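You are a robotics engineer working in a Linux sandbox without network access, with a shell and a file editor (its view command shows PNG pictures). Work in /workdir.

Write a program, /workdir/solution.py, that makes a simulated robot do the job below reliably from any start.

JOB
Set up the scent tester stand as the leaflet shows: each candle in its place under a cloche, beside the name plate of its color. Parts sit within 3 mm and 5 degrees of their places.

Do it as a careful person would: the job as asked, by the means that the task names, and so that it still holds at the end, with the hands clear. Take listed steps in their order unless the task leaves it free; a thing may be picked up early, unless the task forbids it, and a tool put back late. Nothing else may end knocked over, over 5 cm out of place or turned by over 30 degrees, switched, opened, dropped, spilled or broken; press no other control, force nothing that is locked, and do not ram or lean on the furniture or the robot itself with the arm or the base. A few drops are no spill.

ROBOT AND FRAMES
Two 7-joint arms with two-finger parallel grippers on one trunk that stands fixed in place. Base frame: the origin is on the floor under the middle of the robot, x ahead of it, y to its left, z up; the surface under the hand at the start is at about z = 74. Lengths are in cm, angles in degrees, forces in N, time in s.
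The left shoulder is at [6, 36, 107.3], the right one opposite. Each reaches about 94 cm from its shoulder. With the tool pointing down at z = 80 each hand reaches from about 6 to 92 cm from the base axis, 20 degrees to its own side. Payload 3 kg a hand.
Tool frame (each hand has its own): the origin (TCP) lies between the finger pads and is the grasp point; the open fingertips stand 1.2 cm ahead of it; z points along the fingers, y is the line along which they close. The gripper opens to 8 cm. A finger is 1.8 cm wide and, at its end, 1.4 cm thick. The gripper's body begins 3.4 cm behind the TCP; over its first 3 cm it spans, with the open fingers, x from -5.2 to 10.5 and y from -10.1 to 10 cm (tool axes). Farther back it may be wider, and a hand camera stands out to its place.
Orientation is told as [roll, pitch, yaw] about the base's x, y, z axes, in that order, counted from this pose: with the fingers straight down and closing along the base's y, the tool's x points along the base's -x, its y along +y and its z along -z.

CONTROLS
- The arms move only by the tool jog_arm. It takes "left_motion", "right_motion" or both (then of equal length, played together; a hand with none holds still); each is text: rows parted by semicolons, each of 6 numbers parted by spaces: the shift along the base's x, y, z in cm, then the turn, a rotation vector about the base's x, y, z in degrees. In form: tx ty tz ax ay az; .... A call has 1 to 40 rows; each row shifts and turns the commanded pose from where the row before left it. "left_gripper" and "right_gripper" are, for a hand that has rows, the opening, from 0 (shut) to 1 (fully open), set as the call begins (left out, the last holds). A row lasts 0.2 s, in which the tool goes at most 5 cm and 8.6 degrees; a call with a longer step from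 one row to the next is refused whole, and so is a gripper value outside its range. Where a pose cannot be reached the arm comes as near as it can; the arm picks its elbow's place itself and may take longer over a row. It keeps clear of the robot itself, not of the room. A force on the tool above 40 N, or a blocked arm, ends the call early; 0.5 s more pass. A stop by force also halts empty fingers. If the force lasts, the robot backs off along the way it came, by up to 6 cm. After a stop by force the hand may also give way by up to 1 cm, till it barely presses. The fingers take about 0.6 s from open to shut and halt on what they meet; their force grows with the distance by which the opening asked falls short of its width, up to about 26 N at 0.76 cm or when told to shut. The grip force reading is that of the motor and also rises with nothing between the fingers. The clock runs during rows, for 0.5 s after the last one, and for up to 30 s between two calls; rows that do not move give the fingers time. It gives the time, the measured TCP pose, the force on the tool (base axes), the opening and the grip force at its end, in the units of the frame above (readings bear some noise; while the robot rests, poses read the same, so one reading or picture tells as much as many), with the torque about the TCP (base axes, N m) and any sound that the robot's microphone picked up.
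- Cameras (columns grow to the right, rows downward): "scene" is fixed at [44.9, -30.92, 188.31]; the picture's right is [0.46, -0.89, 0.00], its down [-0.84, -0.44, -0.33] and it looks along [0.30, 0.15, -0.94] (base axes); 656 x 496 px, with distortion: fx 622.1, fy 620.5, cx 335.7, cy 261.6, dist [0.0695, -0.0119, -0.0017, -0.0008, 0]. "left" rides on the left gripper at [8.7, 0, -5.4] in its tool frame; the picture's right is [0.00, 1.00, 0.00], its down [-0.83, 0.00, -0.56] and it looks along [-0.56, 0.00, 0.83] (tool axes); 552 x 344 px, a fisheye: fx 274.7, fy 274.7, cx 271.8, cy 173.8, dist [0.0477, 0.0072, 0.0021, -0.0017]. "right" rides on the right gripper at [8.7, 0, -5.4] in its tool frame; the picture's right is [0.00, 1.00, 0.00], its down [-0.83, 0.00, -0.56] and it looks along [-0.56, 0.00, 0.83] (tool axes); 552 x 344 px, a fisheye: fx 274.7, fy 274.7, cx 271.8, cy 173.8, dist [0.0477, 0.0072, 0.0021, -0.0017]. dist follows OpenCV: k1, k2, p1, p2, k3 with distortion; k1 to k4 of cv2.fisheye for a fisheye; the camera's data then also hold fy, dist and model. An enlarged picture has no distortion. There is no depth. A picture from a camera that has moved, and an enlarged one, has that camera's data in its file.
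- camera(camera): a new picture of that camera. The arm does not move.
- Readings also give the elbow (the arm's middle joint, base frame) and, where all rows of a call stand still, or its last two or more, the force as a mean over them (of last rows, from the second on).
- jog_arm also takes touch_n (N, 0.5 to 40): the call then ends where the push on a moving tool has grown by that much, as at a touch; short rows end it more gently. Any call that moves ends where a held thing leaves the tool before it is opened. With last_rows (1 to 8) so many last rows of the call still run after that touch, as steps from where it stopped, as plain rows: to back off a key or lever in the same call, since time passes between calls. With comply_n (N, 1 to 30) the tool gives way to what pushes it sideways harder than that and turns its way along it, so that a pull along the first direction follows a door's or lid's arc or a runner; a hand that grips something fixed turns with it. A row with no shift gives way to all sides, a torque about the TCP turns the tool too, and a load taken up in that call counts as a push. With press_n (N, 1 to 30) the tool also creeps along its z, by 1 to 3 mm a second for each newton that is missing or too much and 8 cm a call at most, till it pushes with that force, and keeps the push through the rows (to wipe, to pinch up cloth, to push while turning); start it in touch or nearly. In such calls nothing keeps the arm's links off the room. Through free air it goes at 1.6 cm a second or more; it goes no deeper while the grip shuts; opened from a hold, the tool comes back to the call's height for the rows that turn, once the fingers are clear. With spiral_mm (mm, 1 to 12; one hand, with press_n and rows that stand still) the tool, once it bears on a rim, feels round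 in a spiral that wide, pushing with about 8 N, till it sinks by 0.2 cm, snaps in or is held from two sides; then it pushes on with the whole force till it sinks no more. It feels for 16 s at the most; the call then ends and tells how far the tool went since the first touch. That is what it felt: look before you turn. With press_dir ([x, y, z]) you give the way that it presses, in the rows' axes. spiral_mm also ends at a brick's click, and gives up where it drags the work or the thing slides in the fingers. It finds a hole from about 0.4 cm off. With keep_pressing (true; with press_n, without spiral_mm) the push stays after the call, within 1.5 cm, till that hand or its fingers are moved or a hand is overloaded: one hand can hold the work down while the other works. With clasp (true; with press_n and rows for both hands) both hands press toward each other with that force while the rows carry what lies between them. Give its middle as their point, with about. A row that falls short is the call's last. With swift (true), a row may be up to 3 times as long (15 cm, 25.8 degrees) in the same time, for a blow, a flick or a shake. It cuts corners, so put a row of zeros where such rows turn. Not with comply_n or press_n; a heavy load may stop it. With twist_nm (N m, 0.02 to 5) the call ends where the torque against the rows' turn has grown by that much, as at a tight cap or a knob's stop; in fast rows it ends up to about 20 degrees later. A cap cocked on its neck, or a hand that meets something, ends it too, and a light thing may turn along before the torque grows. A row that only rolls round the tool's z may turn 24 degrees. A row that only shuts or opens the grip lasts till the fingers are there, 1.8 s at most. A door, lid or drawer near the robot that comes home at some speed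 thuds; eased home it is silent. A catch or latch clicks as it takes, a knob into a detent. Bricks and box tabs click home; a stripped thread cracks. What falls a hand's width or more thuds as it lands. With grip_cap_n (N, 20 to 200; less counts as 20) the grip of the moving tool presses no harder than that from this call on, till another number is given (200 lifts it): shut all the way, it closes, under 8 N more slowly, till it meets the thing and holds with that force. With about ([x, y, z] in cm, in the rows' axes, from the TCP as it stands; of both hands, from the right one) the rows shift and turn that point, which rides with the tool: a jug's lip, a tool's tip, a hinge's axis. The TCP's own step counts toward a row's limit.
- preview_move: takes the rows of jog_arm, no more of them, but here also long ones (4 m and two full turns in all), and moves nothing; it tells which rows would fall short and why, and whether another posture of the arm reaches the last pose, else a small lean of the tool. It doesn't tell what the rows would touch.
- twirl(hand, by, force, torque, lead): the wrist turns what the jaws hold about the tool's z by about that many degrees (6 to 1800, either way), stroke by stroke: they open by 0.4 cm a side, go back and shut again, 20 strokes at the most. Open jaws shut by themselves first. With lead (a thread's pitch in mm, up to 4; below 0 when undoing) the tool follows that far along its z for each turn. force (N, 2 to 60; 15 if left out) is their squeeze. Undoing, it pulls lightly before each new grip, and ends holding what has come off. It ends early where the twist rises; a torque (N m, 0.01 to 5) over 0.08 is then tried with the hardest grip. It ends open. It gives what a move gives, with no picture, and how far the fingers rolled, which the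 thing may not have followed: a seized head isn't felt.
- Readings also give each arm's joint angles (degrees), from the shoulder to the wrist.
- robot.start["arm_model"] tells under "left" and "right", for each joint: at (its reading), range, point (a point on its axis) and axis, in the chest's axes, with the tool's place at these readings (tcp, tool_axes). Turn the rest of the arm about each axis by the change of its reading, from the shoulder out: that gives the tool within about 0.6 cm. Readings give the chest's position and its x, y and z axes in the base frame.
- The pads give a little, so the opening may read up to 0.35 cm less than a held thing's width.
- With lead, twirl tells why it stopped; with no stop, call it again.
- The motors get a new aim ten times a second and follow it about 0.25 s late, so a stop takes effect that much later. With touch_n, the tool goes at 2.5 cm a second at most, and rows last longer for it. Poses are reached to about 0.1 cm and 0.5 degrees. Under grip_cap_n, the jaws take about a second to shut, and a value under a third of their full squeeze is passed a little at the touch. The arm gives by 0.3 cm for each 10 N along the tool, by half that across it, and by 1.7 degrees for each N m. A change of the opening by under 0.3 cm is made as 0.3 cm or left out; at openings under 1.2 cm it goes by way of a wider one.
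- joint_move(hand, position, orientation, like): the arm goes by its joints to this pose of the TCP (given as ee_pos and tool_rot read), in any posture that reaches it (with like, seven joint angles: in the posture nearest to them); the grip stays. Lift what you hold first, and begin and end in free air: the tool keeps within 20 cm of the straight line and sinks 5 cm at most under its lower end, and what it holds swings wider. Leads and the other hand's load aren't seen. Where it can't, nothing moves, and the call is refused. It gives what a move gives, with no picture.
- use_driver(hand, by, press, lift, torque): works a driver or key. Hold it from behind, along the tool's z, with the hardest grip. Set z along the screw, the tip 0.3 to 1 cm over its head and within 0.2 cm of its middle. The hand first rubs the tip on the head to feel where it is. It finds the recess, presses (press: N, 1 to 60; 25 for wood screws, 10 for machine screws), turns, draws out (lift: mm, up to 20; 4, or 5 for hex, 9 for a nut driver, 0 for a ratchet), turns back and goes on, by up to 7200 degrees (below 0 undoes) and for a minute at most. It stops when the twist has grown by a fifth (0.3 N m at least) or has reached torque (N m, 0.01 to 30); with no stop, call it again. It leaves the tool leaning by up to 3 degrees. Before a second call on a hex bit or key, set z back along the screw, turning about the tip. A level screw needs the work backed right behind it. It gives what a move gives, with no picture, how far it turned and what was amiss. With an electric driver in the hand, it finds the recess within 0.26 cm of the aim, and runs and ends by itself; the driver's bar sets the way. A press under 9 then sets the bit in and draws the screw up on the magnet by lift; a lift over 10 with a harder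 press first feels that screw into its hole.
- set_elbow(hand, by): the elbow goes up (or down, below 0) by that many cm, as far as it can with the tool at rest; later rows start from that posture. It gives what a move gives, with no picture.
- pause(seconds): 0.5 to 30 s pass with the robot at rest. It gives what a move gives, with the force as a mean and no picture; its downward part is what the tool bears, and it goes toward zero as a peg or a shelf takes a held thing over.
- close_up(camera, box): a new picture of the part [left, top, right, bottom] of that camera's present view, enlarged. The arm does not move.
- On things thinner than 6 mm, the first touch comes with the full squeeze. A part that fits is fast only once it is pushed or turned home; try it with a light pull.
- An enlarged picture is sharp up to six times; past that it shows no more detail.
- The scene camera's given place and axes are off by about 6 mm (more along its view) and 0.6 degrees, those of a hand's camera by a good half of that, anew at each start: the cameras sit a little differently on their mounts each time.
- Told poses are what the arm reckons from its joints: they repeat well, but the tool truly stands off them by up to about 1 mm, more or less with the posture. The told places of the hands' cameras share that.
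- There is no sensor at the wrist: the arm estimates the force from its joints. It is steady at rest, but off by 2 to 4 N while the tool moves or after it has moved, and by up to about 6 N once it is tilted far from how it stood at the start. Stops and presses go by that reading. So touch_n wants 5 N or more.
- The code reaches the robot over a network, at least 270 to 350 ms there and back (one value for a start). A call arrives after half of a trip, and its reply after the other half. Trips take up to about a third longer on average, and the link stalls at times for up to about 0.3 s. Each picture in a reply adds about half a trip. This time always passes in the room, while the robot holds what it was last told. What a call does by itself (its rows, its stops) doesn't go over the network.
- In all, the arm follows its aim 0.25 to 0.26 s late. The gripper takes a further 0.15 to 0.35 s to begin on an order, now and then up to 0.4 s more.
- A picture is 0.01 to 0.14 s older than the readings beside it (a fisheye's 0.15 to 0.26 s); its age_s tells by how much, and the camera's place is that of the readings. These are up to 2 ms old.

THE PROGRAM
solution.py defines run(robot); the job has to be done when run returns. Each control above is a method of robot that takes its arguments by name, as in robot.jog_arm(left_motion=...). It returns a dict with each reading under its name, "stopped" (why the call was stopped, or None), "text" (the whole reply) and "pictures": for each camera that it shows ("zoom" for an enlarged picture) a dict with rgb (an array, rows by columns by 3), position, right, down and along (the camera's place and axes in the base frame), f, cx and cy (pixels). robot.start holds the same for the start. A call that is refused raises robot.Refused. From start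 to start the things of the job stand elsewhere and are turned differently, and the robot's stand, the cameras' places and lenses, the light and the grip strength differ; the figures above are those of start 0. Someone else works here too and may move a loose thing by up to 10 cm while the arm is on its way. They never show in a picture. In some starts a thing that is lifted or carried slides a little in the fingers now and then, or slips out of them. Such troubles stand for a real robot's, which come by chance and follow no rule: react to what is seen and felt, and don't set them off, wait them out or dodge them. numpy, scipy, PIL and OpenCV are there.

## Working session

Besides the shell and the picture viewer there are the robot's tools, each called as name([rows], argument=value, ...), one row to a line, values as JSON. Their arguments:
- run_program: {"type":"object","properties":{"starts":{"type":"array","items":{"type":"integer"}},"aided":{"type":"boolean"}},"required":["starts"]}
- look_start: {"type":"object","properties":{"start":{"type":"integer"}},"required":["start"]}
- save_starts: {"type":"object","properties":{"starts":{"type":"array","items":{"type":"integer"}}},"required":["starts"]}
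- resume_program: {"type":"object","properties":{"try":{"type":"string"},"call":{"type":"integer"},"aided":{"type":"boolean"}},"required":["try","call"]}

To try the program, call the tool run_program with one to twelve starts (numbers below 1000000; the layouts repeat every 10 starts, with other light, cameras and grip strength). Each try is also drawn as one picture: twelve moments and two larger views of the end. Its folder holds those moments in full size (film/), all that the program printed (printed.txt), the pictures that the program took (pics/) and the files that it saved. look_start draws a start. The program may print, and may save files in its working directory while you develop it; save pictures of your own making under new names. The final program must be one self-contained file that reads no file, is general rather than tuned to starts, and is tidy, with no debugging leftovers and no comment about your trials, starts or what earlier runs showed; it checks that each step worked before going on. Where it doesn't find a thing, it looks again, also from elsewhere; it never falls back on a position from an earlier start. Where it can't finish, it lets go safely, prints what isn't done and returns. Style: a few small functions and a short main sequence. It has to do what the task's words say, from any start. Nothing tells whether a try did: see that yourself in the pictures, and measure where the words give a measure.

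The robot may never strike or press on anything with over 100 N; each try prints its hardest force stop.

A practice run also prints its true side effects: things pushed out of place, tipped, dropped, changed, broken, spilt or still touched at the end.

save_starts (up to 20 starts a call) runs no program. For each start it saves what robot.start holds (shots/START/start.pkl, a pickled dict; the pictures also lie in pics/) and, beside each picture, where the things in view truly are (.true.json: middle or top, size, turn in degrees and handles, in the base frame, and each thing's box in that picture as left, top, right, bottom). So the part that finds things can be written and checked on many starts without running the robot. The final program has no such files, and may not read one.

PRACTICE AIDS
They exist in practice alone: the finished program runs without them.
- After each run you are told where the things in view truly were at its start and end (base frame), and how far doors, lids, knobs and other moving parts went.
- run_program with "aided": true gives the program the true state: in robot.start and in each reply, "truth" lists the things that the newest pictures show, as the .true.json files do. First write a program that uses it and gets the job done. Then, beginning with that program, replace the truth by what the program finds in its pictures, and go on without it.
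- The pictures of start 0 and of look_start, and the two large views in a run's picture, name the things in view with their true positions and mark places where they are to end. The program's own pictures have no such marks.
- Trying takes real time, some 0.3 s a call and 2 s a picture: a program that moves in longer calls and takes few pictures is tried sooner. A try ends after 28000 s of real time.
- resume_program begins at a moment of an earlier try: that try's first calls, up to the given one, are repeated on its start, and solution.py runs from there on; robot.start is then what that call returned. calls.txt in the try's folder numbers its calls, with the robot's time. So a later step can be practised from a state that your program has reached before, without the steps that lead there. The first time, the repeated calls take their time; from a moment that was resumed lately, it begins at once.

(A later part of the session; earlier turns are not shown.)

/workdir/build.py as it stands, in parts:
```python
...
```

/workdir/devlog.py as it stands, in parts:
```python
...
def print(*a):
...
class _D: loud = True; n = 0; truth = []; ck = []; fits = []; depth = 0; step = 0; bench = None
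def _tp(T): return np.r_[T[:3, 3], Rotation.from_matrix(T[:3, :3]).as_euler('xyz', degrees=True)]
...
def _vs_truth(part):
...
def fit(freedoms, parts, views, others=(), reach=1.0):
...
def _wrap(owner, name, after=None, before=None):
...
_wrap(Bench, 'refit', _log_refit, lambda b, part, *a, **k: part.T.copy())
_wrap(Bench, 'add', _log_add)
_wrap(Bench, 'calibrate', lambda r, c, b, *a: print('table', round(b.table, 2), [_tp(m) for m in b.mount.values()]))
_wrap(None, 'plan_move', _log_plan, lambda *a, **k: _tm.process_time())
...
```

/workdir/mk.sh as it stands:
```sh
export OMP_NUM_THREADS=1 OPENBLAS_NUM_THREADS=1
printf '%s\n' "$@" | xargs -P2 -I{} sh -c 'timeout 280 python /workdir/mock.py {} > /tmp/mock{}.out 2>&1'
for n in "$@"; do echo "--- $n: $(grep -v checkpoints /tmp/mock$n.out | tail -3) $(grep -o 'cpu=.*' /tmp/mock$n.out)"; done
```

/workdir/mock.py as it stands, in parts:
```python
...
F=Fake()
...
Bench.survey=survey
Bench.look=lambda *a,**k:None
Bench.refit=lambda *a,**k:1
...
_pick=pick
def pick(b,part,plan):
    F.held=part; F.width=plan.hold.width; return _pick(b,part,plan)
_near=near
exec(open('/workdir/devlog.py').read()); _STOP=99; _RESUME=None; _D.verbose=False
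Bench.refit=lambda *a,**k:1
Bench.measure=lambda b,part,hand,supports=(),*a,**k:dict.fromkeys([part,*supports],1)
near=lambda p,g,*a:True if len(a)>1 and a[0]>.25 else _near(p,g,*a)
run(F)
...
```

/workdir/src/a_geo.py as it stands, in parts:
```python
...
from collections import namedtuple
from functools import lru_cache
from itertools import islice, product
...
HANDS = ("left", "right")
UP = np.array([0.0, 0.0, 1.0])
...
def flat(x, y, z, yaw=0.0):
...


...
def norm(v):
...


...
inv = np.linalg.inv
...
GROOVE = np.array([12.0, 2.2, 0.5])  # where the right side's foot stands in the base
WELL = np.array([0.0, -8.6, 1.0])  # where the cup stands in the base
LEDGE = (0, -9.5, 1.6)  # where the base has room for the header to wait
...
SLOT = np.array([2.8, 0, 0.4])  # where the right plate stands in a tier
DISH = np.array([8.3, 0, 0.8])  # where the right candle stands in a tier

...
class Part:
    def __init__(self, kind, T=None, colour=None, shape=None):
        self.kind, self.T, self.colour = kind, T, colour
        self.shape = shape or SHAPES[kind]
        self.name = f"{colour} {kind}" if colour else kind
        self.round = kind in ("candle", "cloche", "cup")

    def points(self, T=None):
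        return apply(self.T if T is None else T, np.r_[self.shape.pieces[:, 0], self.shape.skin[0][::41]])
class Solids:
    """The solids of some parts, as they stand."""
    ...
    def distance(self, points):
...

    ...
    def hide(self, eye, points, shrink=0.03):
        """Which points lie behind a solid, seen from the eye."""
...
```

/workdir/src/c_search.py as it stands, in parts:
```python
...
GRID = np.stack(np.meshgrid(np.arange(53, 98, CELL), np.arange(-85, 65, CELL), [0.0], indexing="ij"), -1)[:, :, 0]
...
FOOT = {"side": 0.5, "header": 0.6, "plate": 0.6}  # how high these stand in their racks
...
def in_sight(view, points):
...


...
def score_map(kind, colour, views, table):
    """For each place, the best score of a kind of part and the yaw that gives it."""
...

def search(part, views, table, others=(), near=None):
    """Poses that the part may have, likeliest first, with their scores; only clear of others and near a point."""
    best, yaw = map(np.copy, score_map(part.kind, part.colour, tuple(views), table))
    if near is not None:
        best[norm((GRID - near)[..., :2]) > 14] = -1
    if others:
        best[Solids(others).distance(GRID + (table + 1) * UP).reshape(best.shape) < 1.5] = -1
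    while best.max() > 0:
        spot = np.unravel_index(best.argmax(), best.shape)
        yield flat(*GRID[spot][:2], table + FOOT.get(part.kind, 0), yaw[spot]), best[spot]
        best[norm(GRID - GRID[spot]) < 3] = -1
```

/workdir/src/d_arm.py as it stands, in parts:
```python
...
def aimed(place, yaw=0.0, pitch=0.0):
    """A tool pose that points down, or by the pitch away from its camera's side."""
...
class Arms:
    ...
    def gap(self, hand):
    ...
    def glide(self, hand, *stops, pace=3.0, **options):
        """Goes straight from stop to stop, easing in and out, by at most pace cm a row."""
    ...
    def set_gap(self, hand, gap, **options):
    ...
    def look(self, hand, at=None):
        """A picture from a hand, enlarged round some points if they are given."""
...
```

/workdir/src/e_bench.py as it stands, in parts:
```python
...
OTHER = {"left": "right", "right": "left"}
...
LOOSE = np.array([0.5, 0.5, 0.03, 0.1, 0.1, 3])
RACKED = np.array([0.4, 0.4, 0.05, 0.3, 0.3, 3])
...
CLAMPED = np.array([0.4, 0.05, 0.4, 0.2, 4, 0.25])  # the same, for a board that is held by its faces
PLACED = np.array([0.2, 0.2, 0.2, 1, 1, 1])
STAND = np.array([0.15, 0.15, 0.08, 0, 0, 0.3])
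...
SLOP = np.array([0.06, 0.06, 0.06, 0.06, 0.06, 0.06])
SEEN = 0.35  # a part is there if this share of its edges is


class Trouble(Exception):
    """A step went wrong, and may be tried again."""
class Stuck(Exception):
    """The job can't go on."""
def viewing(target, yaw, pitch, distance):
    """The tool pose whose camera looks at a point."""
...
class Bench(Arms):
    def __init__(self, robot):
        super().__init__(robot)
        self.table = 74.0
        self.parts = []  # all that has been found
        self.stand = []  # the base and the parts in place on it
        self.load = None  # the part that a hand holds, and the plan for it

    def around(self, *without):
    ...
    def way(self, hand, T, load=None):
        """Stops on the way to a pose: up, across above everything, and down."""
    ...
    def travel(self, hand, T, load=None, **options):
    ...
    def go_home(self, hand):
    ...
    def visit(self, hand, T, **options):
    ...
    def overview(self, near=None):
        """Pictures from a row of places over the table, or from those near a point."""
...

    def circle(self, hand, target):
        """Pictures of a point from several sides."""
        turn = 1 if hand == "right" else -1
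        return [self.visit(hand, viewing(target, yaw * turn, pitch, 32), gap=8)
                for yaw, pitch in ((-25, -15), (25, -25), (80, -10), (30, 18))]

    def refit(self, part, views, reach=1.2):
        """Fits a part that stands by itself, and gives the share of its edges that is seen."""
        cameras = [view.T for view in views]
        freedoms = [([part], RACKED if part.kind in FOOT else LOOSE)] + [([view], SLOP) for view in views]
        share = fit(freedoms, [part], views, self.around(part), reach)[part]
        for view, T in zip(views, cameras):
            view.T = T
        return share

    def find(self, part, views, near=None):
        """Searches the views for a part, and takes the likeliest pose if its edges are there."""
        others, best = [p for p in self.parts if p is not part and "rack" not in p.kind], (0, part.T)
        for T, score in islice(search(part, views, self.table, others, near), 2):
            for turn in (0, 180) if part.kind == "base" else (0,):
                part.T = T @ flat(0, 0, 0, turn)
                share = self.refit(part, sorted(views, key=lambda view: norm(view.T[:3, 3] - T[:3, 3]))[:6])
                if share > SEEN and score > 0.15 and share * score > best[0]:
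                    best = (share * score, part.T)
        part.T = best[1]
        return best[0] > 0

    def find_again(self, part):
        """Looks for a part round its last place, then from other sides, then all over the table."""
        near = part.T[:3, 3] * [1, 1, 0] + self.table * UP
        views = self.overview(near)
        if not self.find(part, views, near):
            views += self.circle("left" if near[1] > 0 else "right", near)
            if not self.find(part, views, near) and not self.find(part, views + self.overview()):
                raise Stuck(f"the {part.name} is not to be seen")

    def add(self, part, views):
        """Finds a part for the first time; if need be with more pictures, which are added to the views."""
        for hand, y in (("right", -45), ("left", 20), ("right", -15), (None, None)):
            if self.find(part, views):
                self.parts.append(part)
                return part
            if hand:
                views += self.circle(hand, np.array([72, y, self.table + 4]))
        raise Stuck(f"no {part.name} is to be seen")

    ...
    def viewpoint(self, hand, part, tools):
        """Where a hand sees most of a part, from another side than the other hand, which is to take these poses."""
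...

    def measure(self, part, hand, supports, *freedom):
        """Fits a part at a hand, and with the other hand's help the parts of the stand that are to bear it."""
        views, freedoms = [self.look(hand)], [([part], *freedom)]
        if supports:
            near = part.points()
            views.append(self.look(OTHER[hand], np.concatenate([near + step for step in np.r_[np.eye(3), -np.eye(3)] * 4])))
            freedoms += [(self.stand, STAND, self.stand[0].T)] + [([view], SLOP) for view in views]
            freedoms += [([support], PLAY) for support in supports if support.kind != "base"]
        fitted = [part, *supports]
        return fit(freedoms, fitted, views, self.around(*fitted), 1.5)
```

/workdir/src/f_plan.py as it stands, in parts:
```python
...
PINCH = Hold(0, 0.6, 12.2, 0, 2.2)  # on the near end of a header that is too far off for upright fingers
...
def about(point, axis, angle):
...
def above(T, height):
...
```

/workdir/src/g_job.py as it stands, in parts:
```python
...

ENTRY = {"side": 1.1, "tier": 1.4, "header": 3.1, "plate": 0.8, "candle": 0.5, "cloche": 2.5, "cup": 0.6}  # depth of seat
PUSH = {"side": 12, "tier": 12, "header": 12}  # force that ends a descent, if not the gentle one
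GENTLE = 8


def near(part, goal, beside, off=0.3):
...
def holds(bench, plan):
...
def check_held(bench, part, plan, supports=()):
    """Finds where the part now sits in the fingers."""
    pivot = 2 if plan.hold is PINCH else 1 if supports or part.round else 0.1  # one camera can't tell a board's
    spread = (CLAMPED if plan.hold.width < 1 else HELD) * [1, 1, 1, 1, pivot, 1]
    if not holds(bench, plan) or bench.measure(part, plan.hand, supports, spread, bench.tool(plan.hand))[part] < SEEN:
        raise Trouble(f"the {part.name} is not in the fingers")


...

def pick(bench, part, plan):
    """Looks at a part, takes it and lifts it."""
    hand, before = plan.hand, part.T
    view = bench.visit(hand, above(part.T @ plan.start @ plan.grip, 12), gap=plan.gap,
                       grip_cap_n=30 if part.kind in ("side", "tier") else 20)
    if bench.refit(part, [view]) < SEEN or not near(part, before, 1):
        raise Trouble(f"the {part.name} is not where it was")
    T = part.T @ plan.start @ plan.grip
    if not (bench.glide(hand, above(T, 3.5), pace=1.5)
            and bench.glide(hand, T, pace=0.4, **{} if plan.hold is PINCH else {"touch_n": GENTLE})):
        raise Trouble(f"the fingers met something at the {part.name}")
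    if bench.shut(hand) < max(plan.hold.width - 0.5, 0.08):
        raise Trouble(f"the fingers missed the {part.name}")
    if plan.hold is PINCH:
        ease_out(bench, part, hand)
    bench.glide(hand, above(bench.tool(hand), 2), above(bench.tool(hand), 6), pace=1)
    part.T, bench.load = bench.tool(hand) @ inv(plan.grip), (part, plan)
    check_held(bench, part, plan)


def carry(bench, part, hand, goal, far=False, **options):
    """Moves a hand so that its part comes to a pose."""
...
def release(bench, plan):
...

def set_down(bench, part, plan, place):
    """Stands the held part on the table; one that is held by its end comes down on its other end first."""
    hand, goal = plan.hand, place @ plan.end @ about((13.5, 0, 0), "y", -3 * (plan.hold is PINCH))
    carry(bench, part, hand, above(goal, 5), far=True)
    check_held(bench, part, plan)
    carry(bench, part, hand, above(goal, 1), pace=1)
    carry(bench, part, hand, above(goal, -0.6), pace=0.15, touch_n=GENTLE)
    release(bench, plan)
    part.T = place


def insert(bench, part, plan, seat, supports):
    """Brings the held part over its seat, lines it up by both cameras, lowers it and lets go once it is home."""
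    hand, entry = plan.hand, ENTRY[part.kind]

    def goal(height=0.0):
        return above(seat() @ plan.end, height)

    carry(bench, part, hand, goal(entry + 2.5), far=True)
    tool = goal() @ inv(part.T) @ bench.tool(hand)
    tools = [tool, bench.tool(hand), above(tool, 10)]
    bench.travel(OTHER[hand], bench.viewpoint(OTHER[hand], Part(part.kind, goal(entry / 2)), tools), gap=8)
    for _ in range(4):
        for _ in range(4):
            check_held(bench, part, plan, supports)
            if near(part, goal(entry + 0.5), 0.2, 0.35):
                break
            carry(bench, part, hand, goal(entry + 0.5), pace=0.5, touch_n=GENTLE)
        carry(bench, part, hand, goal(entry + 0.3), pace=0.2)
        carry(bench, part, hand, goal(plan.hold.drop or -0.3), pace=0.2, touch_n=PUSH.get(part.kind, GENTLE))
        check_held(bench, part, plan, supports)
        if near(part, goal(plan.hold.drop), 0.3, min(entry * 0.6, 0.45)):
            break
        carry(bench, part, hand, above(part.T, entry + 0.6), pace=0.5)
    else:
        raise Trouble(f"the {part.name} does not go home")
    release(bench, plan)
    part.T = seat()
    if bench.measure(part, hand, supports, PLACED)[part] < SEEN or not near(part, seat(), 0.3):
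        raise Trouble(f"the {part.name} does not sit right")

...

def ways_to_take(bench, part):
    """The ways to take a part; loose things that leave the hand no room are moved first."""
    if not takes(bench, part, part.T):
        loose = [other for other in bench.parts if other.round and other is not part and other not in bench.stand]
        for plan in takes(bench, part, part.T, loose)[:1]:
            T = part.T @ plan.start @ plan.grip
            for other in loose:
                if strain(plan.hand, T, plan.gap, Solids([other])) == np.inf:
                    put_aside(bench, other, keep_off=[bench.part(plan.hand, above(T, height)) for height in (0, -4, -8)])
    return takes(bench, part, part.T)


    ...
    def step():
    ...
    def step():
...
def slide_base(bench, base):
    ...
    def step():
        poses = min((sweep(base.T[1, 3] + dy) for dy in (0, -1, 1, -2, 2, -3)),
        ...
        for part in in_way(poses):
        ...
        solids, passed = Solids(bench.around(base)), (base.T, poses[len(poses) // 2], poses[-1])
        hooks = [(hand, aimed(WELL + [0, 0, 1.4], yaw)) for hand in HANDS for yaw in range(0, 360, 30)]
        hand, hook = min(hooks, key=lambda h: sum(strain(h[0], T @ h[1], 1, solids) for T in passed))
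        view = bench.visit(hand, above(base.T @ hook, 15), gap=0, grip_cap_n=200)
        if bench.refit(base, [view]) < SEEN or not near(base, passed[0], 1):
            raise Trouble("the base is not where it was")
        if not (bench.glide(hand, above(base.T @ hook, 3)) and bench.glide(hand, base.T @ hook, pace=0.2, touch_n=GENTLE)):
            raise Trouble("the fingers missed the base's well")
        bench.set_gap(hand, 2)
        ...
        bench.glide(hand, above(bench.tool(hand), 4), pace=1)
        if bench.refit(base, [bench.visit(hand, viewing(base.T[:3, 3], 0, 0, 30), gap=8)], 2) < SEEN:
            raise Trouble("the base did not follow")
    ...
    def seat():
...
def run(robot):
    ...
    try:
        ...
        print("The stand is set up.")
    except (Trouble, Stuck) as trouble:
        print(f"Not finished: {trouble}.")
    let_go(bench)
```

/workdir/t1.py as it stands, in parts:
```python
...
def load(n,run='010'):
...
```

View /workdir/runs/031_start100/film.png

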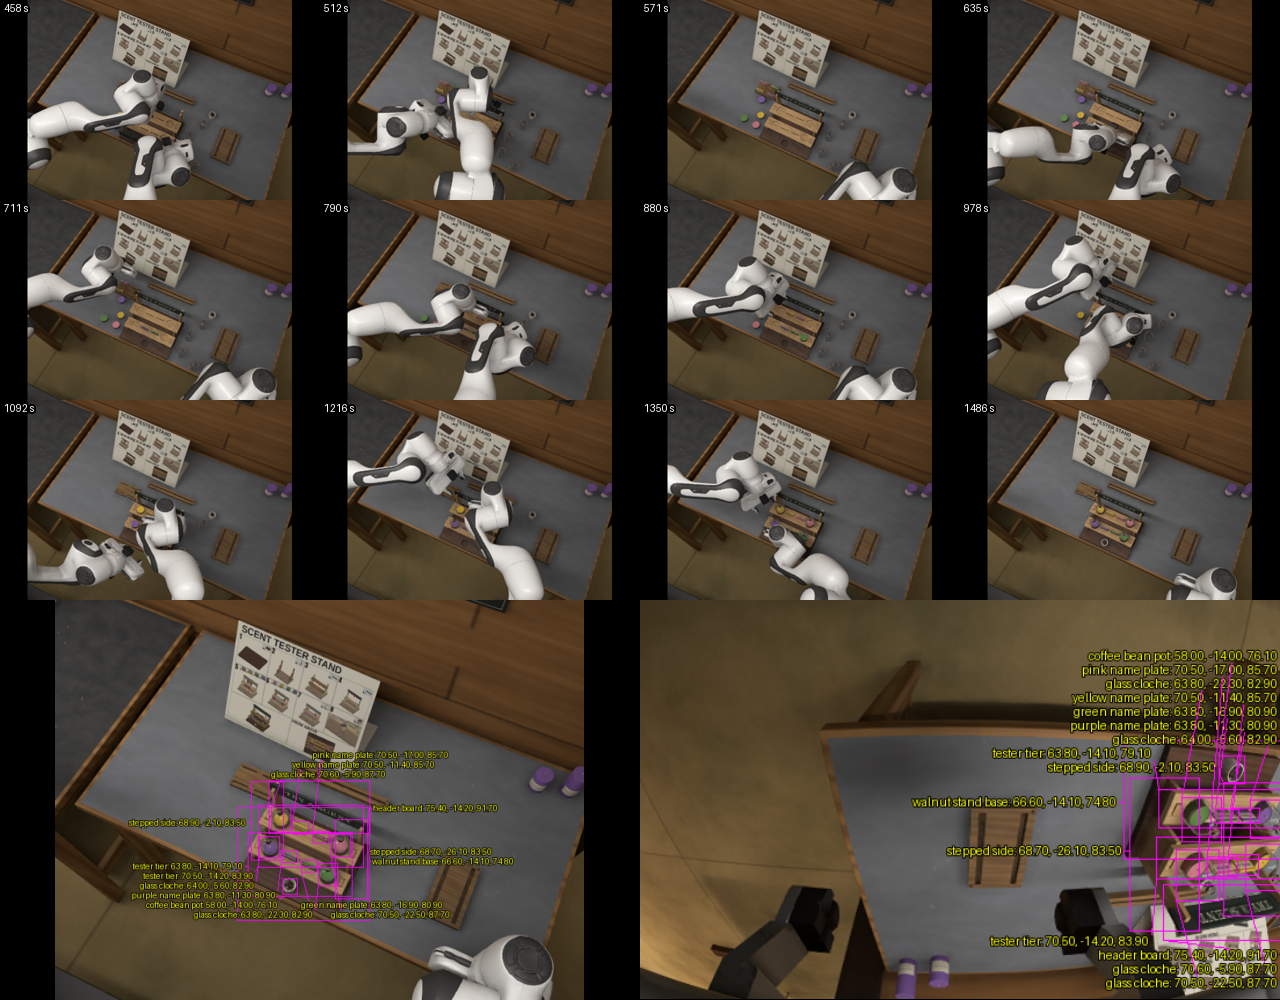

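```bash
cd /workdir && cp -r src src_031 && python - <<'EOF'
import re
def sub(f,a,b):
    s=open(f).read(); assert s.count(a)==1,(f,a,s.count(a)); open(f,'w').write(s.replace(a,b))
A,C,D,E,G='src/a_geo.py','src/c_search.py','src/d_arm.py','src/e_bench.py','src/g_job.py'
sub(A,'[0.0, -8.6, 1.0]','[0.0, -8.6, 0.6]'); sub(A,'[8.3, 0, 0.8]','[8.3, 0, 0.6]')
sub(A,'''        self.round = kind in ("candle", "cloche", "cup")
''','''        self.round = kind in ("candle", "cloche", "cup")
        self.was = None  # where it stood before it was last lifted
''')
sub(C,'''def search(part, views, table, others=(), near=None):
    """Poses that the part may have, likeliest first, with their scores; only clear of others and near a point."""
    best, yaw = map(np.copy, score_map(part.kind, part.colour, tuple(views), table))
    if near is not None:
        best[norm((GRID - near)[..., :2]) > 14] = -1
    if others:
        best[Solids(others).distance(GRID + (table + 1) * UP).reshape(best.shape) < 1.5] = -1
    while best.max() > 0:
        spot = np.unravel_index(best.argmax(), best.shape)
        yield flat(*GRID[spot][:2], table + FOOT.get(part.kind, 0), yaw[spot]), best[spot]
''','''def search(part, views, level, others, near=None):
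    """Poses that a part may have on top of the others at some level, near a point; likeliest first, with scores."""
    under, over = (Solids(others).distance(GRID + (level + z) * UP).reshape(GRID.shape[:2]) for z in (-0.3, 1.5))
    allowed = (under < 0) & (over > 1.3) & (near is None or norm((GRID - near)[..., :2]) < 14)
    if not allowed.any():
        return
    best, yaw = score_map(part.kind, part.colour, tuple(views), level)
    best = best * allowed
    while best.max() > 0.15:
        spot = np.unravel_index(best.argmax(), best.shape)
        yield flat(*GRID[spot][:2], level + FOOT.get(part.kind, 0), yaw[spot]), best[spot]
''')
s=open(E).read()
a=s.index('    def circle('); b=s.index('    def add(')
s=s[:a]+'''    def circle(self, hand, target):
        """Pictures of a point from several sides."""
        turn = 1 if hand == "right" else -1
        return [self.visit(hand, self.way(hand, viewing(target, yaw * turn, pitch, 32))[1], gap=8)
                for yaw, pitch in ((-25, -15), (25, -25), (80, -10), (30, 18))]

    def refit(self, part, views, spread=None, reach=1.2):
        """Fits a part that stands by itself, and gives the share of its edges that is seen."""
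        views = sorted(views, key=lambda view: norm(view.T[:3, 3] - part.T[:3, 3]))[:6]
        cameras, movers = [view.T for view in views], self.stand if part in self.stand[:1] else [part]
        if spread is None:
            spread = RACKED if part.kind in FOOT else LOOSE
        freedoms = [(movers, spread, part.T)] + [([view], SLOP) for view in views]
        share = fit(freedoms, [part], views, self.around(part), reach)[part]
        for view, T in zip(views, cameras):
            view.T = T
        return share

    def put(self, part, T):
        """Takes a part to be at a pose; the base takes along what is on it."""
        for rider in self.stand[1:] if part in self.stand[:1] else ():
            rider.T = T @ inv(part.T) @ rider.T
        part.T = T

    def likeliest(self, part, views, guesses, spread=None):
        """Fits a part from several guesses, each a pose and a weight, and keeps the best. Gives the share that is seen."""
        best = (0, 0, part.T)
        for T, weight in guesses:
            self.put(part, T)
            share = self.refit(part, views, spread)
            if share > SEEN and share * weight > best[0]:
                best = (share * weight, share, part.T)
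        self.put(part, best[2])
        return best[1]

    def find(self, part, views, near=None):
        """Searches the views for a part, on the table and on the stand. Gives the share of its edges that is seen."""
        others = [p for p in self.around(*self.stand if part in self.stand else [part]) if "rack" not in p.kind]
        tops = [p for p in others if p.kind in ("base", "tier") and near is not None and part.round]
        levels = {self.table} | {round(p.points()[:, 2].mean() + p.shape.solids[0, 5], 1) for p in tops}
        hits = [hit for level in levels for hit in islice(search(part, views, level, others, near), 2)]
        return self.likeliest(part, views, [(T @ flat(0, 0, 0, turn), score) for T, score in hits
                                            for turn in ((0, 180) if part.kind == "base" else (0,))])

    def find_again(self, part):
        """Looks for a part where it last was and stood, then round there, then from farther off, then everywhere."""
        last, near = part.T, part.T[:3, 3] * [1, 1, 0] + self.table * UP
        views = self.circle("left" if near[1] > 0 else "right", near)
        guesses = [(T, 1) for T in (last, part.was) if T is not None]
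        if self.likeliest(part, views, guesses, None if part.kind == "base" else ASKEW) < SURE:
            if not (self.find(part, views, near) or self.find(part, views + self.overview(near), near)
                    or self.find(part, self.overview()) or self.likeliest(part, views, guesses)):
                raise Stuck(f"the {part.name} is not to be seen")
        self.review(views, part)

    def review(self, views, *without):
        """Notes the loose parts that should be in plain sight in the views, and are not."""
        for part in self.around(*self.stand, *without):
            if part.round or part.kind == "tier":
                points, T = part.points(), part.T
                plain = [view for view in views if norm(view.T[:3, 3] - T[:3, 3]) < 38 and np.mean(
                    in_sight(view, points)[1] & ~Solids(self.around(part)).hide(view.T[:3, 3], points + 0.05 * UP)) > 0.8]
                if plain and self.refit(part, plain) < GONE:
                    self.lost.append(part)
                part.T = T

'''+s[b:]
open(E,'w').write(s)
sub(E,'''SEEN = 0.35  # a part is there if this share of its edges is
''','''GONE, SEEN, SURE = 0.25, 0.35, 0.5  # shares of a part's edges that are found in pictures
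''')
sub(E,'PLACED =','ASKEW = np.array([0.5, 0.5, 0.3, 3, 3, 4])\nPLACED =')
sub(E,'''        self.load = None  # the part that a hand holds, and the plan for it
''','''        self.lost = []  # the parts that have to be looked for again
        self.load = None  # the part that a hand holds, the plan for it, and where to stand it in case of trouble
''')
sub(E,'''    def measure(self, part, hand, supports, *freedom):
        """Fits a part at a hand, and with the other hand's help the parts of the stand that are to bear it."""
        views, freedoms = [self.look(hand)], [([part], *freedom)]
''','''    def measure(self, part, hand, supports, spread, *pivot):
        """Fits a part at a hand, and with the other hand's help the parts of the stand that are to bear it."""
        views, freedoms, before = [self.look(hand)], [], part.T
''')
sub(E,'''        return fit(freedoms, fitted, views, self.around(*fitted), 1.5)
''','''        for widen in (1, 3):
            part.T = before
            shares = fit([([part], spread * widen, *pivot), *freedoms], fitted, views, self.around(*fitted), 1 + widen / 2)
            if shares[part] > SEEN:
                break
        else:
            part.T = before
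            raise Trouble(f"the {part.name} is not at the {hand} hand")
        if supports and max(shares[support] for support in supports) < GONE:
            self.lost.append(self.stand[0])
            raise Trouble("the stand is not where it was")
        return shares
''')
sub(G,'"candle": 0.5, "cloche": 2.5, "cup": 0.6}','"candle": 0.6, "cloche": 2.5, "cup": 1.0}')
sub(G,'''    if not holds(bench, plan) or bench.measure(part, plan.hand, supports, spread, bench.tool(plan.hand))[part] < SEEN:
        raise Trouble(f"the {part.name} is not in the fingers")
''','''    if not holds(bench, plan):
        raise Trouble(f"the {part.name} is not in the fingers")
    bench.measure(part, plan.hand, supports, spread, bench.tool(plan.hand))
''')
sub(G,'''def pick(bench, part, plan):
    """Looks at a part, takes it and lifts it."""
    hand, before = plan.hand, part.T
    view = bench.visit(hand, above(part.T @ plan.start @ plan.grip, 12), gap=plan.gap,
                       grip_cap_n=30 if part.kind in ("side", "tier") else 20)
    if bench.refit(part, [view]) < SEEN or not near(part, before, 1):
        raise Trouble(f"the {part.name} is not where it was")
    T = part.T @ plan.start @ plan.grip
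''','''def confirm(bench, part, view):
    """Makes sure that a part and its neighbours still stand where they did."""
    before = part.T
    if bench.refit(part, [view]) < SEEN or not near(part, before, 1):
        bench.put(part, before)
        raise Trouble(f"the {part.name} is not where it was")
    bench.review([view], part)
    if bench.lost:
        raise Trouble(f"the {bench.lost[0].name} is not where it was")


def pick(bench, part, plan, place=None):
    """Looks at a part, takes it and lifts it. In case of trouble it is to be stood at a place, or back."""
    hand = plan.hand
    confirm(bench, part, bench.visit(hand, above(part.T @ plan.start @ plan.grip, 12), gap=plan.gap,
                                     grip_cap_n=30 if part.kind in ("side", "tier") else 20))
    T, part.was = part.T @ plan.start @ plan.grip, part.T
''')
sub(G,'''    part.T, bench.load = bench.tool(hand) @ inv(plan.grip), (part, plan)
''','''    part.T = bench.tool(hand) @ inv(plan.grip)
    bench.load = (part, plan, part.was if place is None else place @ plan.end)
''')
s=open(G).read()
a=s.index('def set_down('); b=s.index('def ways_to_take(')
s=s[:a]+'''def set_down(bench, part, plan, place):
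    """Stands the held part at a place; one that is held by its end comes down on its other end first."""
    hand, goal = plan.hand, place @ about((13.5, 0, 0), "y", -3 * (plan.hold is PINCH))
    carry(bench, part, hand, above(goal, 5), far=True)
    check_held(bench, part, plan)
    carry(bench, part, hand, above(goal, 1.5), pace=1)
    carry(bench, part, hand, above(goal, -0.6), pace=0.15, touch_n=GENTLE)
    release(bench, plan)
    part.T = place


def insert(bench, part, plan, seat, supports):
    """Brings the held part over its seat, lines it up by both cameras, lowers it and lets go once it is home."""
    hand, entry, tolerance = plan.hand, ENTRY[part.kind], TOLERANCE.get(part.kind, 0.3)

    def goal(height=0.0):
        return above(seat() @ plan.end, height)

    carry(bench, part, hand, goal(entry + 2.5), far=True)
    tool = goal() @ inv(part.T) @ bench.tool(hand)
    tools = [tool, bench.tool(hand), above(tool, 10)]
    bench.travel(OTHER[hand], bench.viewpoint(OTHER[hand], Part(part.kind, goal(entry / 2)), tools), gap=8)
    for _ in range(4):
        for _ in range(4):
            check_held(bench, part, plan, supports)
            if near(part, goal(entry + 0.5), 0.2, 0.35):
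                break
            carry(bench, part, hand, goal(entry + 0.5), pace=0.5, touch_n=GENTLE)
        carry(bench, part, hand, goal(entry + 0.3), pace=0.2)
        carry(bench, part, hand, goal(plan.hold.drop or -0.3), pace=0.2, touch_n=PUSH.get(part.kind, GENTLE))
        check_held(bench, part, plan, supports)
        if near(part, goal(plan.hold.drop), tolerance * 0.7 + 0.05, min(entry * 0.6, 0.45)):
            break
        carry(bench, part, hand, above(part.T, entry + 0.5), pace=0.5)
    else:
        bench.lost.append(bench.stand[0])
        raise Trouble(f"the {part.name} does not go home")
    release(bench, plan)
    part.T = seat()
    bench.measure(part, hand, supports, PLACED)
    if not near(part, seat(), tolerance):
        raise Trouble(f"the {part.name} does not sit right")


def let_go(bench):
    """Stands what a hand still holds at a safe place, and takes both hands out of the way."""
    if bench.load and holds(bench, bench.load[1]):
        part, plan, place = bench.load
        carry(bench, part, plan.hand, above(part.T, 4), pace=1)
        bench.go_home(OTHER[plan.hand])
        try:
            set_down(bench, part, plan, place)
        except Trouble:
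            bench.glide(plan.hand, above(bench.tool(plan.hand), -6), pace=0.3, touch_n=GENTLE)
    bench.load = None
    for hand in HANDS:
        if bench.gap(hand) < 7.5 and bench.readings[f"{hand}_gripper_force"] > 5:
            bench.set_gap(hand, bench.gap(hand) + 0.8)
    for hand in sorted(HANDS, key=lambda hand: -bench.tool(hand)[2, 3]):
        bench.go_home(hand)


def persist(bench, part, step):
    """Repeats a step till it says that it is done; after trouble the part is looked for anew."""
    for _ in range(7):
        try:
            if bench.lost:
                let_go(bench)
            for other in list(dict.fromkeys(bench.lost)):
                bench.find_again(other)
            bench.lost = []
            if step():
                return
        except Trouble as trouble:
            print(f"Trying again: {trouble}.")
            bench.lost.append(part)
    raise Stuck(f"the {part.name} could not be moved")


'''+s[b:]
open(G,'w').write(s)
sub(G,'''                pick(bench, part, plan)
                set_down(bench, part, plan, place)
''','''                pick(bench, part, plan, place)
                set_down(bench, part, plan, place @ plan.end)
''')
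sub(G,'GENTLE = 8\n','GENTLE = 8\nTOLERANCE = {"cloche": 0.18}  # how far a part may be off its seat, if not the usual 0.3\n')
sub(G,'aimed(WELL + [0, 0, 1.4], yaw)','aimed(WELL + [0, 0, 1.8], yaw)')
sub(G,'''        view = bench.visit(hand, above(base.T @ hook, 15), gap=0, grip_cap_n=200)
        if bench.refit(base, [view]) < SEEN or not near(base, passed[0], 1):
            raise Trouble("the base is not where it was")
''','''        confirm(bench, base, bench.visit(hand, above(base.T @ hook, 15), gap=0, grip_cap_n=200))
''')
sub(G,'gap=8)], 2) < SEEN','gap=8)], reach=2) < SEEN')
sub(G,'''    except (Trouble, Stuck) as trouble:
        print(f"Not finished: {trouble}.")
    let_go(bench)''','''    except (Trouble, Stuck, robot.Refused) as trouble:
        print(f"Not finished: {trouble}. In place: {', '.join(part.name for part in bench.stand) or 'nothing'}.")
    with suppress(Trouble, robot.Refused):
        let_go(bench)''')
sub(A,'from functools','from contextlib import suppress\nfrom functools')
EOF
cat t7.py; sh mk.sh 0 7
```

```text
from dv import *
from t1 import load
import sys
n=int(sys.argv[1]); run=sys.argv[2]
S=pickle.load(open(f'runs/{run}_start{n}/shots.pkl','rb'))
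def toolT(r,h): return pose(r[h+'_ee_pos'],rot('xyz',r[h+'_tool_rot'])@DOWN)
def mk(s): return View(s['h'],s['pic'],np.eye(4),[Part('hand',toolT(s['r'],h),shape=gripper(8.0)[0]) for h in HANDS])
class R: start=pickle.load(open(f'shots/{n%10}/start.pkl','rb'))
class B(Bench):
    def overview(s,near=None): return [mk(x) for x in S if x['tag']=='s']
    def circle(s,h,t): print('circle',h); return [mk(x) for x in S if x['tag']=='c' and x['h']==h]
    def refit(s,part,views,reach=1.2):
        r=Bench.refit(s,part,views,reach); print('    ',part.name,tp(part.T),round(r,2)); return r
    def add(s,part,views):
        t=time.time(); Bench.add(s,part,views); print(part.name,tp(part.T),round(time.time()-t,1)); return part
b=B(R); b.survey()
print(b.table,[tp(m) for m in b.mount.values()])
tr=truth(n)['things']
for p in b.parts:
    t=min(tr,key=lambda t:norm(np.array(t['centre'][:2])-p.T[:2,3])); print(p.name,t['name'],np.round(p.T[:2,3]-t['centre'][:2],2),round(yaw_of(p.T)-t['yaw'],1))
--- 0:                                             ^^^^^^
AttributeError: 'NoneType' object has no attribute 'T' 
--- 7:                                             ^^^^^^
AttributeError: 'NoneType' object has no attribute 'T' 
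```

```bash
cd /workdir && sed -i 's/^Bench.look=lambda \*a,\*\*k:None$/Bench.look=lambda *a,**k:None\nBench.review=lambda *a,**k:None/' mock.py && python - <<'EOF'
s=open('/workdir/mock.py').read()
s=s.replace("def pick(b,part,plan):\n    F.held=part; F.width=plan.hold.width; return _pick(b,part,plan)","def pick(b,part,plan,*a):\n    F.held=part; F.width=plan.hold.width; return _pick(b,part,plan,*a)")
s=s.replace("near=lambda p,g,*a:True if len(a)>1 and a[0]>.25 else _near(p,g,*a)","near=lambda p,g,*a:True if not (a==(0.2,0.35) or a==(1,)) else _near(p,g,*a)")
open('/workdir/mock.py','w').write(s)
s=open('/workdir/devlog.py').read()
s=s.replace("_wrap(Bench, 'add', _log_add)","_wrap(Bench, 'add', _log_add)\n_wrap(Bench, 'find_again', lambda r, c, b, part: (print(f'  #{_D.n} FOUND {part.name} {_tp(part.T)} {getattr(_D, \"last\", 0)}' + _vs_truth(part)), setattr(_D, 'last', [])))")
open('/workdir/devlog.py','w').write(s)
EOF
grep -n "review\|def pick" mock.py; grep -c "def review" src/e_bench.py; sh mk.sh 0 7
```

```text
34:Bench.review=lambda *a,**k:None
38:def pick(b,part,plan,*a):
1
--- 0: The stand is set up. 
--- 7: The stand is set up. 
```

```bash
cd /workdir && python build.py
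```

```text
(no output)
```

run_program(starts=[201,204,207,208], aided=true)

```text
start 201: the program ran to its end; ended at 1614 s after 597 calls; force stops 0; side effects: none; picture: runs/032_start201/film.png
truly, at the start (base frame, cm): walnut stand base middle [75.7, -10.0, 74.8], turned -89.0 degrees; stepped side middle [75.4, -44.3, 83.5], turned -90.0 degrees; stepped side middle [75.4, -50.7, 83.5], turned -90.0 degrees; tester tier middle [72.4, 25.2, 74.6], turned 2.0 degrees; tester tier middle [81.9, 43.3, 74.6], turned 32.0 degrees; header board middle [90.9, -9.0, 76.9], turned -90.0 degrees; purple tester candle middle [74.9, 17.1, 75.2], turned -79.0 degrees; glass cloche middle [59.2, -27.6, 77.2], turned 176.0 degrees; purple name plate middle [79.3, 10.5, 76.6], turned -90.0 degrees; green tester candle middle [69.0, 17.4, 75.2], turned -178.0 degrees; glass cloche middle [62.8, -35.5, 77.2], turned -49.0 degrees; green name plate middle [84.5, 10.5, 76.6], turned -90.0 degrees; yellow tester candle middle [71.1, 8.6, 75.2], turned -44.0 degrees; glass cloche middle [85.9, -30.6, 77.2], turned -108.0 degrees; yellow name plate middle [79.3, 17.1, 76.6], turned -90.0 degrees; pink tester candle middle [60.1, 7.6, 75.2], turned 98.0 degrees
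truly, at the end (base frame, cm): walnut stand base middle [66.7, -9.9, 74.8], turned -90.0 degrees; stepped side middle [69.0, 2.1, 83.5], turned -90.0 degrees; stepped side middle [68.9, -22.0, 83.5], turned -90.0 degrees; tester tier middle [63.9, -10.0, 79.1], turned -90.0 degrees; tester tier middle [70.6, -10.0, 83.9], turned -90.0 degrees; header board middle [75.5, -9.9, 91.7], turned -90.0 degrees; purple tester candle middle [63.9, -1.7, 80.3], turned -92.0 degrees; glass cloche middle [63.9, -18.3, 82.9], turned 177.0 degrees; purple name plate middle [64.0, -7.2, 80.9], turned -90.0 degrees; green tester candle middle [63.9, -18.3, 80.3], turned -133.0 degrees; glass cloche middle [64.0, -1.7, 82.9], turned -30.0 degrees; green name plate middle [63.9, -12.7, 80.9], turned -91.0 degrees; yellow tester candle middle [70.7, -1.6, 85.1], turned -14.0 degrees; glass cloche middle [85.9, -30.6, 77.2], turned -108.0 degrees; yellow name plate middle [70.7, -7.2, 85.7], turned -90.0 degrees; pink tester candle middle [70.6, -18.3, 85.1], turned -172.0 degrees
Trying again: the cloche does not sit right.
Trying again: the cloche is not in the fingers.
Trying again: the cloche does not sit right.
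Trying again: the cloche is not in the fingers.
Trying again: the cloche does not sit right.
Trying again: the cloche does not sit right.
Trying again: the cloche does not sit right.
Not finished: the cloche could not be moved. In place: base, side, side, tier, tier, header, green plate, purple plate, pink plate, yellow plate, green candle, purple candle, pink candle, yellow candle, cloche.

start 204: the program ran to its end; ended at 1346 s after 498 calls; force stops 0; side effects: none; picture: runs/032_start204/film.png
truly, at the start (base frame, cm): walnut stand base middle [74.7, -14.0, 74.8], turned -90.0 degrees; stepped side middle [75.4, -49.3, 83.5], turned -90.0 degrees; stepped side middle [75.4, -55.7, 83.5], turned -90.0 degrees; tester tier middle [76.3, 22.3, 74.6], turned 4.0 degrees; tester tier middle [70.9, 32.8, 74.6], turned -3.0 degrees; header board middle [90.9, -14.0, 76.9], turned -90.0 degrees; purple tester candle middle [71.9, 13.0, 75.2], turned -96.0 degrees; glass cloche middle [64.1, -35.6, 77.2], turned -95.0 degrees; purple name plate middle [79.3, 5.5, 76.6], turned -90.0 degrees; green tester candle middle [62.5, 12.2, 75.2], turned -55.0 degrees; glass cloche middle [62.5, -43.3, 77.2], turned -19.0 degrees; green name plate middle [84.5, 5.5, 76.6], turned -90.0 degrees; yellow tester candle middle [69.4, 4.5, 75.2], turned -74.0 degrees; glass cloche middle [74.3, -33.3, 77.2], turned -88.0 degrees; yellow name plate middle [79.3, 12.1, 76.6], turned -90.0 degrees; pink tester candle middle [60.9, 4.5, 75.2], turned -161.0 degrees
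truly, at the end (base frame, cm): walnut stand base middle [67.0, -13.9, 74.8], turned -90.0 degrees; stepped side middle [69.1, -1.9, 83.5], turned -90.0 degrees; stepped side middle [69.2, -25.9, 83.5], turned -90.0 degrees; tester tier middle [64.2, -13.9, 79.1], turned -90.0 degrees; tester tier middle [70.9, -13.9, 83.9], turned -90.0 degrees; header board middle [75.7, -13.9, 91.7], turned -90.0 degrees; purple tester candle middle [64.1, -5.6, 80.3], turned -110.0 degrees; glass cloche middle [64.1, -5.5, 82.9], turned -65.0 degrees; purple name plate middle [64.1, -11.1, 80.9], turned -89.0 degrees; green tester candle middle [64.1, -22.3, 80.3], turned -70.0 degrees; glass cloche middle [70.8, -5.6, 87.7], turned -18.0 degrees; green name plate middle [64.1, -16.7, 80.9], turned -90.0 degrees; yellow tester candle middle [70.8, -5.5, 85.1], turned -28.0 degrees; glass cloche middle [64.2, -22.2, 82.9], turned -148.0 degrees; yellow name plate middle [70.9, -11.1, 85.7], turned -89.0 degrees; pink tester candle middle [71.0, -22.1, 85.1], turned -101.0 degrees
The stand is set up.

start 207: the program ran to its end; ended at 1715 s after 646 calls; force stops 0; side effects: none; picture: runs/032_start207/film.png
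truly, at the start (base frame, cm): walnut stand base middle [74.7, -19.0, 74.8], turned -90.0 degrees; stepped side middle [75.4, -54.3, 83.5], turned -90.0 degrees; stepped side middle [75.4, -60.7, 83.5], turned -90.0 degrees; tester tier middle [74.4, 15.2, 74.6], turned 0.0 degrees; tester tier middle [74.6, 32.4, 74.6], turned -146.0 degrees; header board middle [90.9, -19.0, 76.9], turned -90.0 degrees; purple tester candle middle [64.8, 8.3, 75.2], turned -91.0 degrees; glass cloche middle [60.0, -38.5, 77.2], turned 99.0 degrees; purple name plate middle [79.3, 0.5, 76.6], turned -90.0 degrees; green tester candle middle [59.3, 6.4, 75.2], turned 176.0 degrees; glass cloche middle [59.9, -48.6, 77.2], turned -177.0 degrees; green name plate middle [84.5, 0.5, 76.6], turned -90.0 degrees; yellow tester candle middle [74.5, 3.7, 75.2], turned -107.0 degrees; glass cloche middle [81.7, -38.1, 77.2], turned -95.0 degrees; yellow name plate middle [79.3, 7.1, 76.6], turned -90.0 degrees; pink tester candle middle [62.2, -0.6, 75.2], turned -39.0 degrees
truly, at the end (base frame, cm): walnut stand base middle [66.7, -19.2, 74.8], turned -91.0 degrees; stepped side middle [69.1, -7.2, 83.5], turned -91.0 degrees; stepped side middle [68.7, -31.2, 83.5], turned -91.0 degrees; tester tier middle [63.9, -19.2, 79.1], turned -91.0 degrees; tester tier middle [70.6, -19.3, 83.9], turned 89.0 degrees; header board middle [75.4, -19.3, 91.7], turned -91.0 degrees; purple tester candle middle [64.1, -10.9, 80.3], turned -92.0 degrees; glass cloche middle [63.7, -27.5, 82.9], turned 114.0 degrees; purple name plate middle [64.0, -16.4, 80.9], turned -91.0 degrees; green tester candle middle [63.8, -27.4, 80.3], turned 159.0 degrees; glass cloche middle [70.7, -11.0, 87.7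], turned -161.0 degrees; green name plate middle [63.9, -22.0, 80.9], turned -91.0 degrees; yellow tester candle middle [70.8, -11.0, 85.1], turned -109.0 degrees; glass cloche middle [63.9, -10.8, 82.9], turned -81.0 degrees; yellow name plate middle [70.6, -16.5, 85.7], turned -92.0 degrees; pink tester candle middle [70.4, -27.6, 85.1], turned 19.0 degrees
Trying again: the pink plate is not in the fingers.
Trying again: the left hand was held up on its way.
Trying again: the cloche does not sit right.
Trying again: the cloche does not sit right.
Trying again: the cloche does not sit right.
The stand is set up.

start 208: the program ran to its end; ended at 1787 s after 634 calls; force stops 0; side effects: none; picture: runs/032_start208/film.png
truly, at the start (base frame, cm): walnut stand base middle [70.2, -17.6, 74.8], turned 174.0 degrees; stepped side middle [75.4, -54.3, 83.5], turned -90.0 degrees; stepped side middle [75.4, -60.7, 83.5], turned -90.0 degrees; tester tier middle [74.7, 16.3, 74.6], turned 1.0 degrees; tester tier middle [83.4, 29.9, 74.6], turned -171.0 degrees; header board middle [90.9, -19.0, 76.9], turned -90.0 degrees; purple tester candle middle [73.0, 8.3, 75.2], turned -179.0 degrees; glass cloche middle [62.3, -39.9, 77.2], turned 6.0 degrees; purple name plate middle [79.3, 0.5, 76.6], turned -90.0 degrees; green tester candle middle [65.5, 3.2, 75.2], turned -115.0 degrees; glass cloche middle [61.4, -55.8, 77.2], turned 116.0 degrees; green name plate middle [84.5, 0.5, 76.6], turned -90.0 degrees; yellow tester candle middle [72.3, -0.2, 75.2], turned -95.0 degrees; glass cloche middle [81.5, -37.2, 77.2], turned -87.0 degrees; yellow name plate middle [79.3, 7.1, 76.6], turned -90.0 degrees; pink tester candle middle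 [59.0, 1.0, 75.2], turned -104.0 degrees
truly, at the end (base frame, cm): walnut stand base middle [66.9, -19.1, 74.8], turned -90.0 degrees; stepped side middle [69.2, -7.1, 83.5], turned -91.0 degrees; stepped side middle [69.0, -31.1, 83.5], turned -91.0 degrees; tester tier middle [64.2, -19.0, 79.1], turned -90.0 degrees; tester tier middle [70.8, -19.1, 83.9], turned 89.0 degrees; header board middle [75.6, -19.1, 91.7], turned -90.0 degrees; purple tester candle middle [64.3, -10.7, 80.3], turned 165.0 degrees; glass cloche middle [64.1, -27.3, 82.9], turned 21.0 degrees; purple name plate middle [64.2, -16.2, 80.9], turned -91.0 degrees; green tester candle middle [64.1, -27.3, 80.3], turned -41.0 degrees; glass cloche middle [70.9, -10.9, 87.7], turned 131.0 degrees; green name plate middle [64.2, -21.8, 80.9], turned -91.0 degrees; glass cloche middle [64.2, -10.6, 82.9], turned -58.0 degrees; yellow name plate middle [70.8, -16.3, 85.7], turned -91.0 degrees; pink tester candle middle [70.7, -27.5, 85.1], turned -75.0 degrees; glass cloche middle [70.7, -27.5, 87.7], turned -80.0 degrees
Trying again: the cloche does not sit right.
Trying again: the cloche does not sit right.
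Trying again: the left hand was held up on its way.
The stand is set up.
```

```bash
ls /workdir/runs | tail -4
```

```text
032_start201
032_start204
032_start207
032_start208
```

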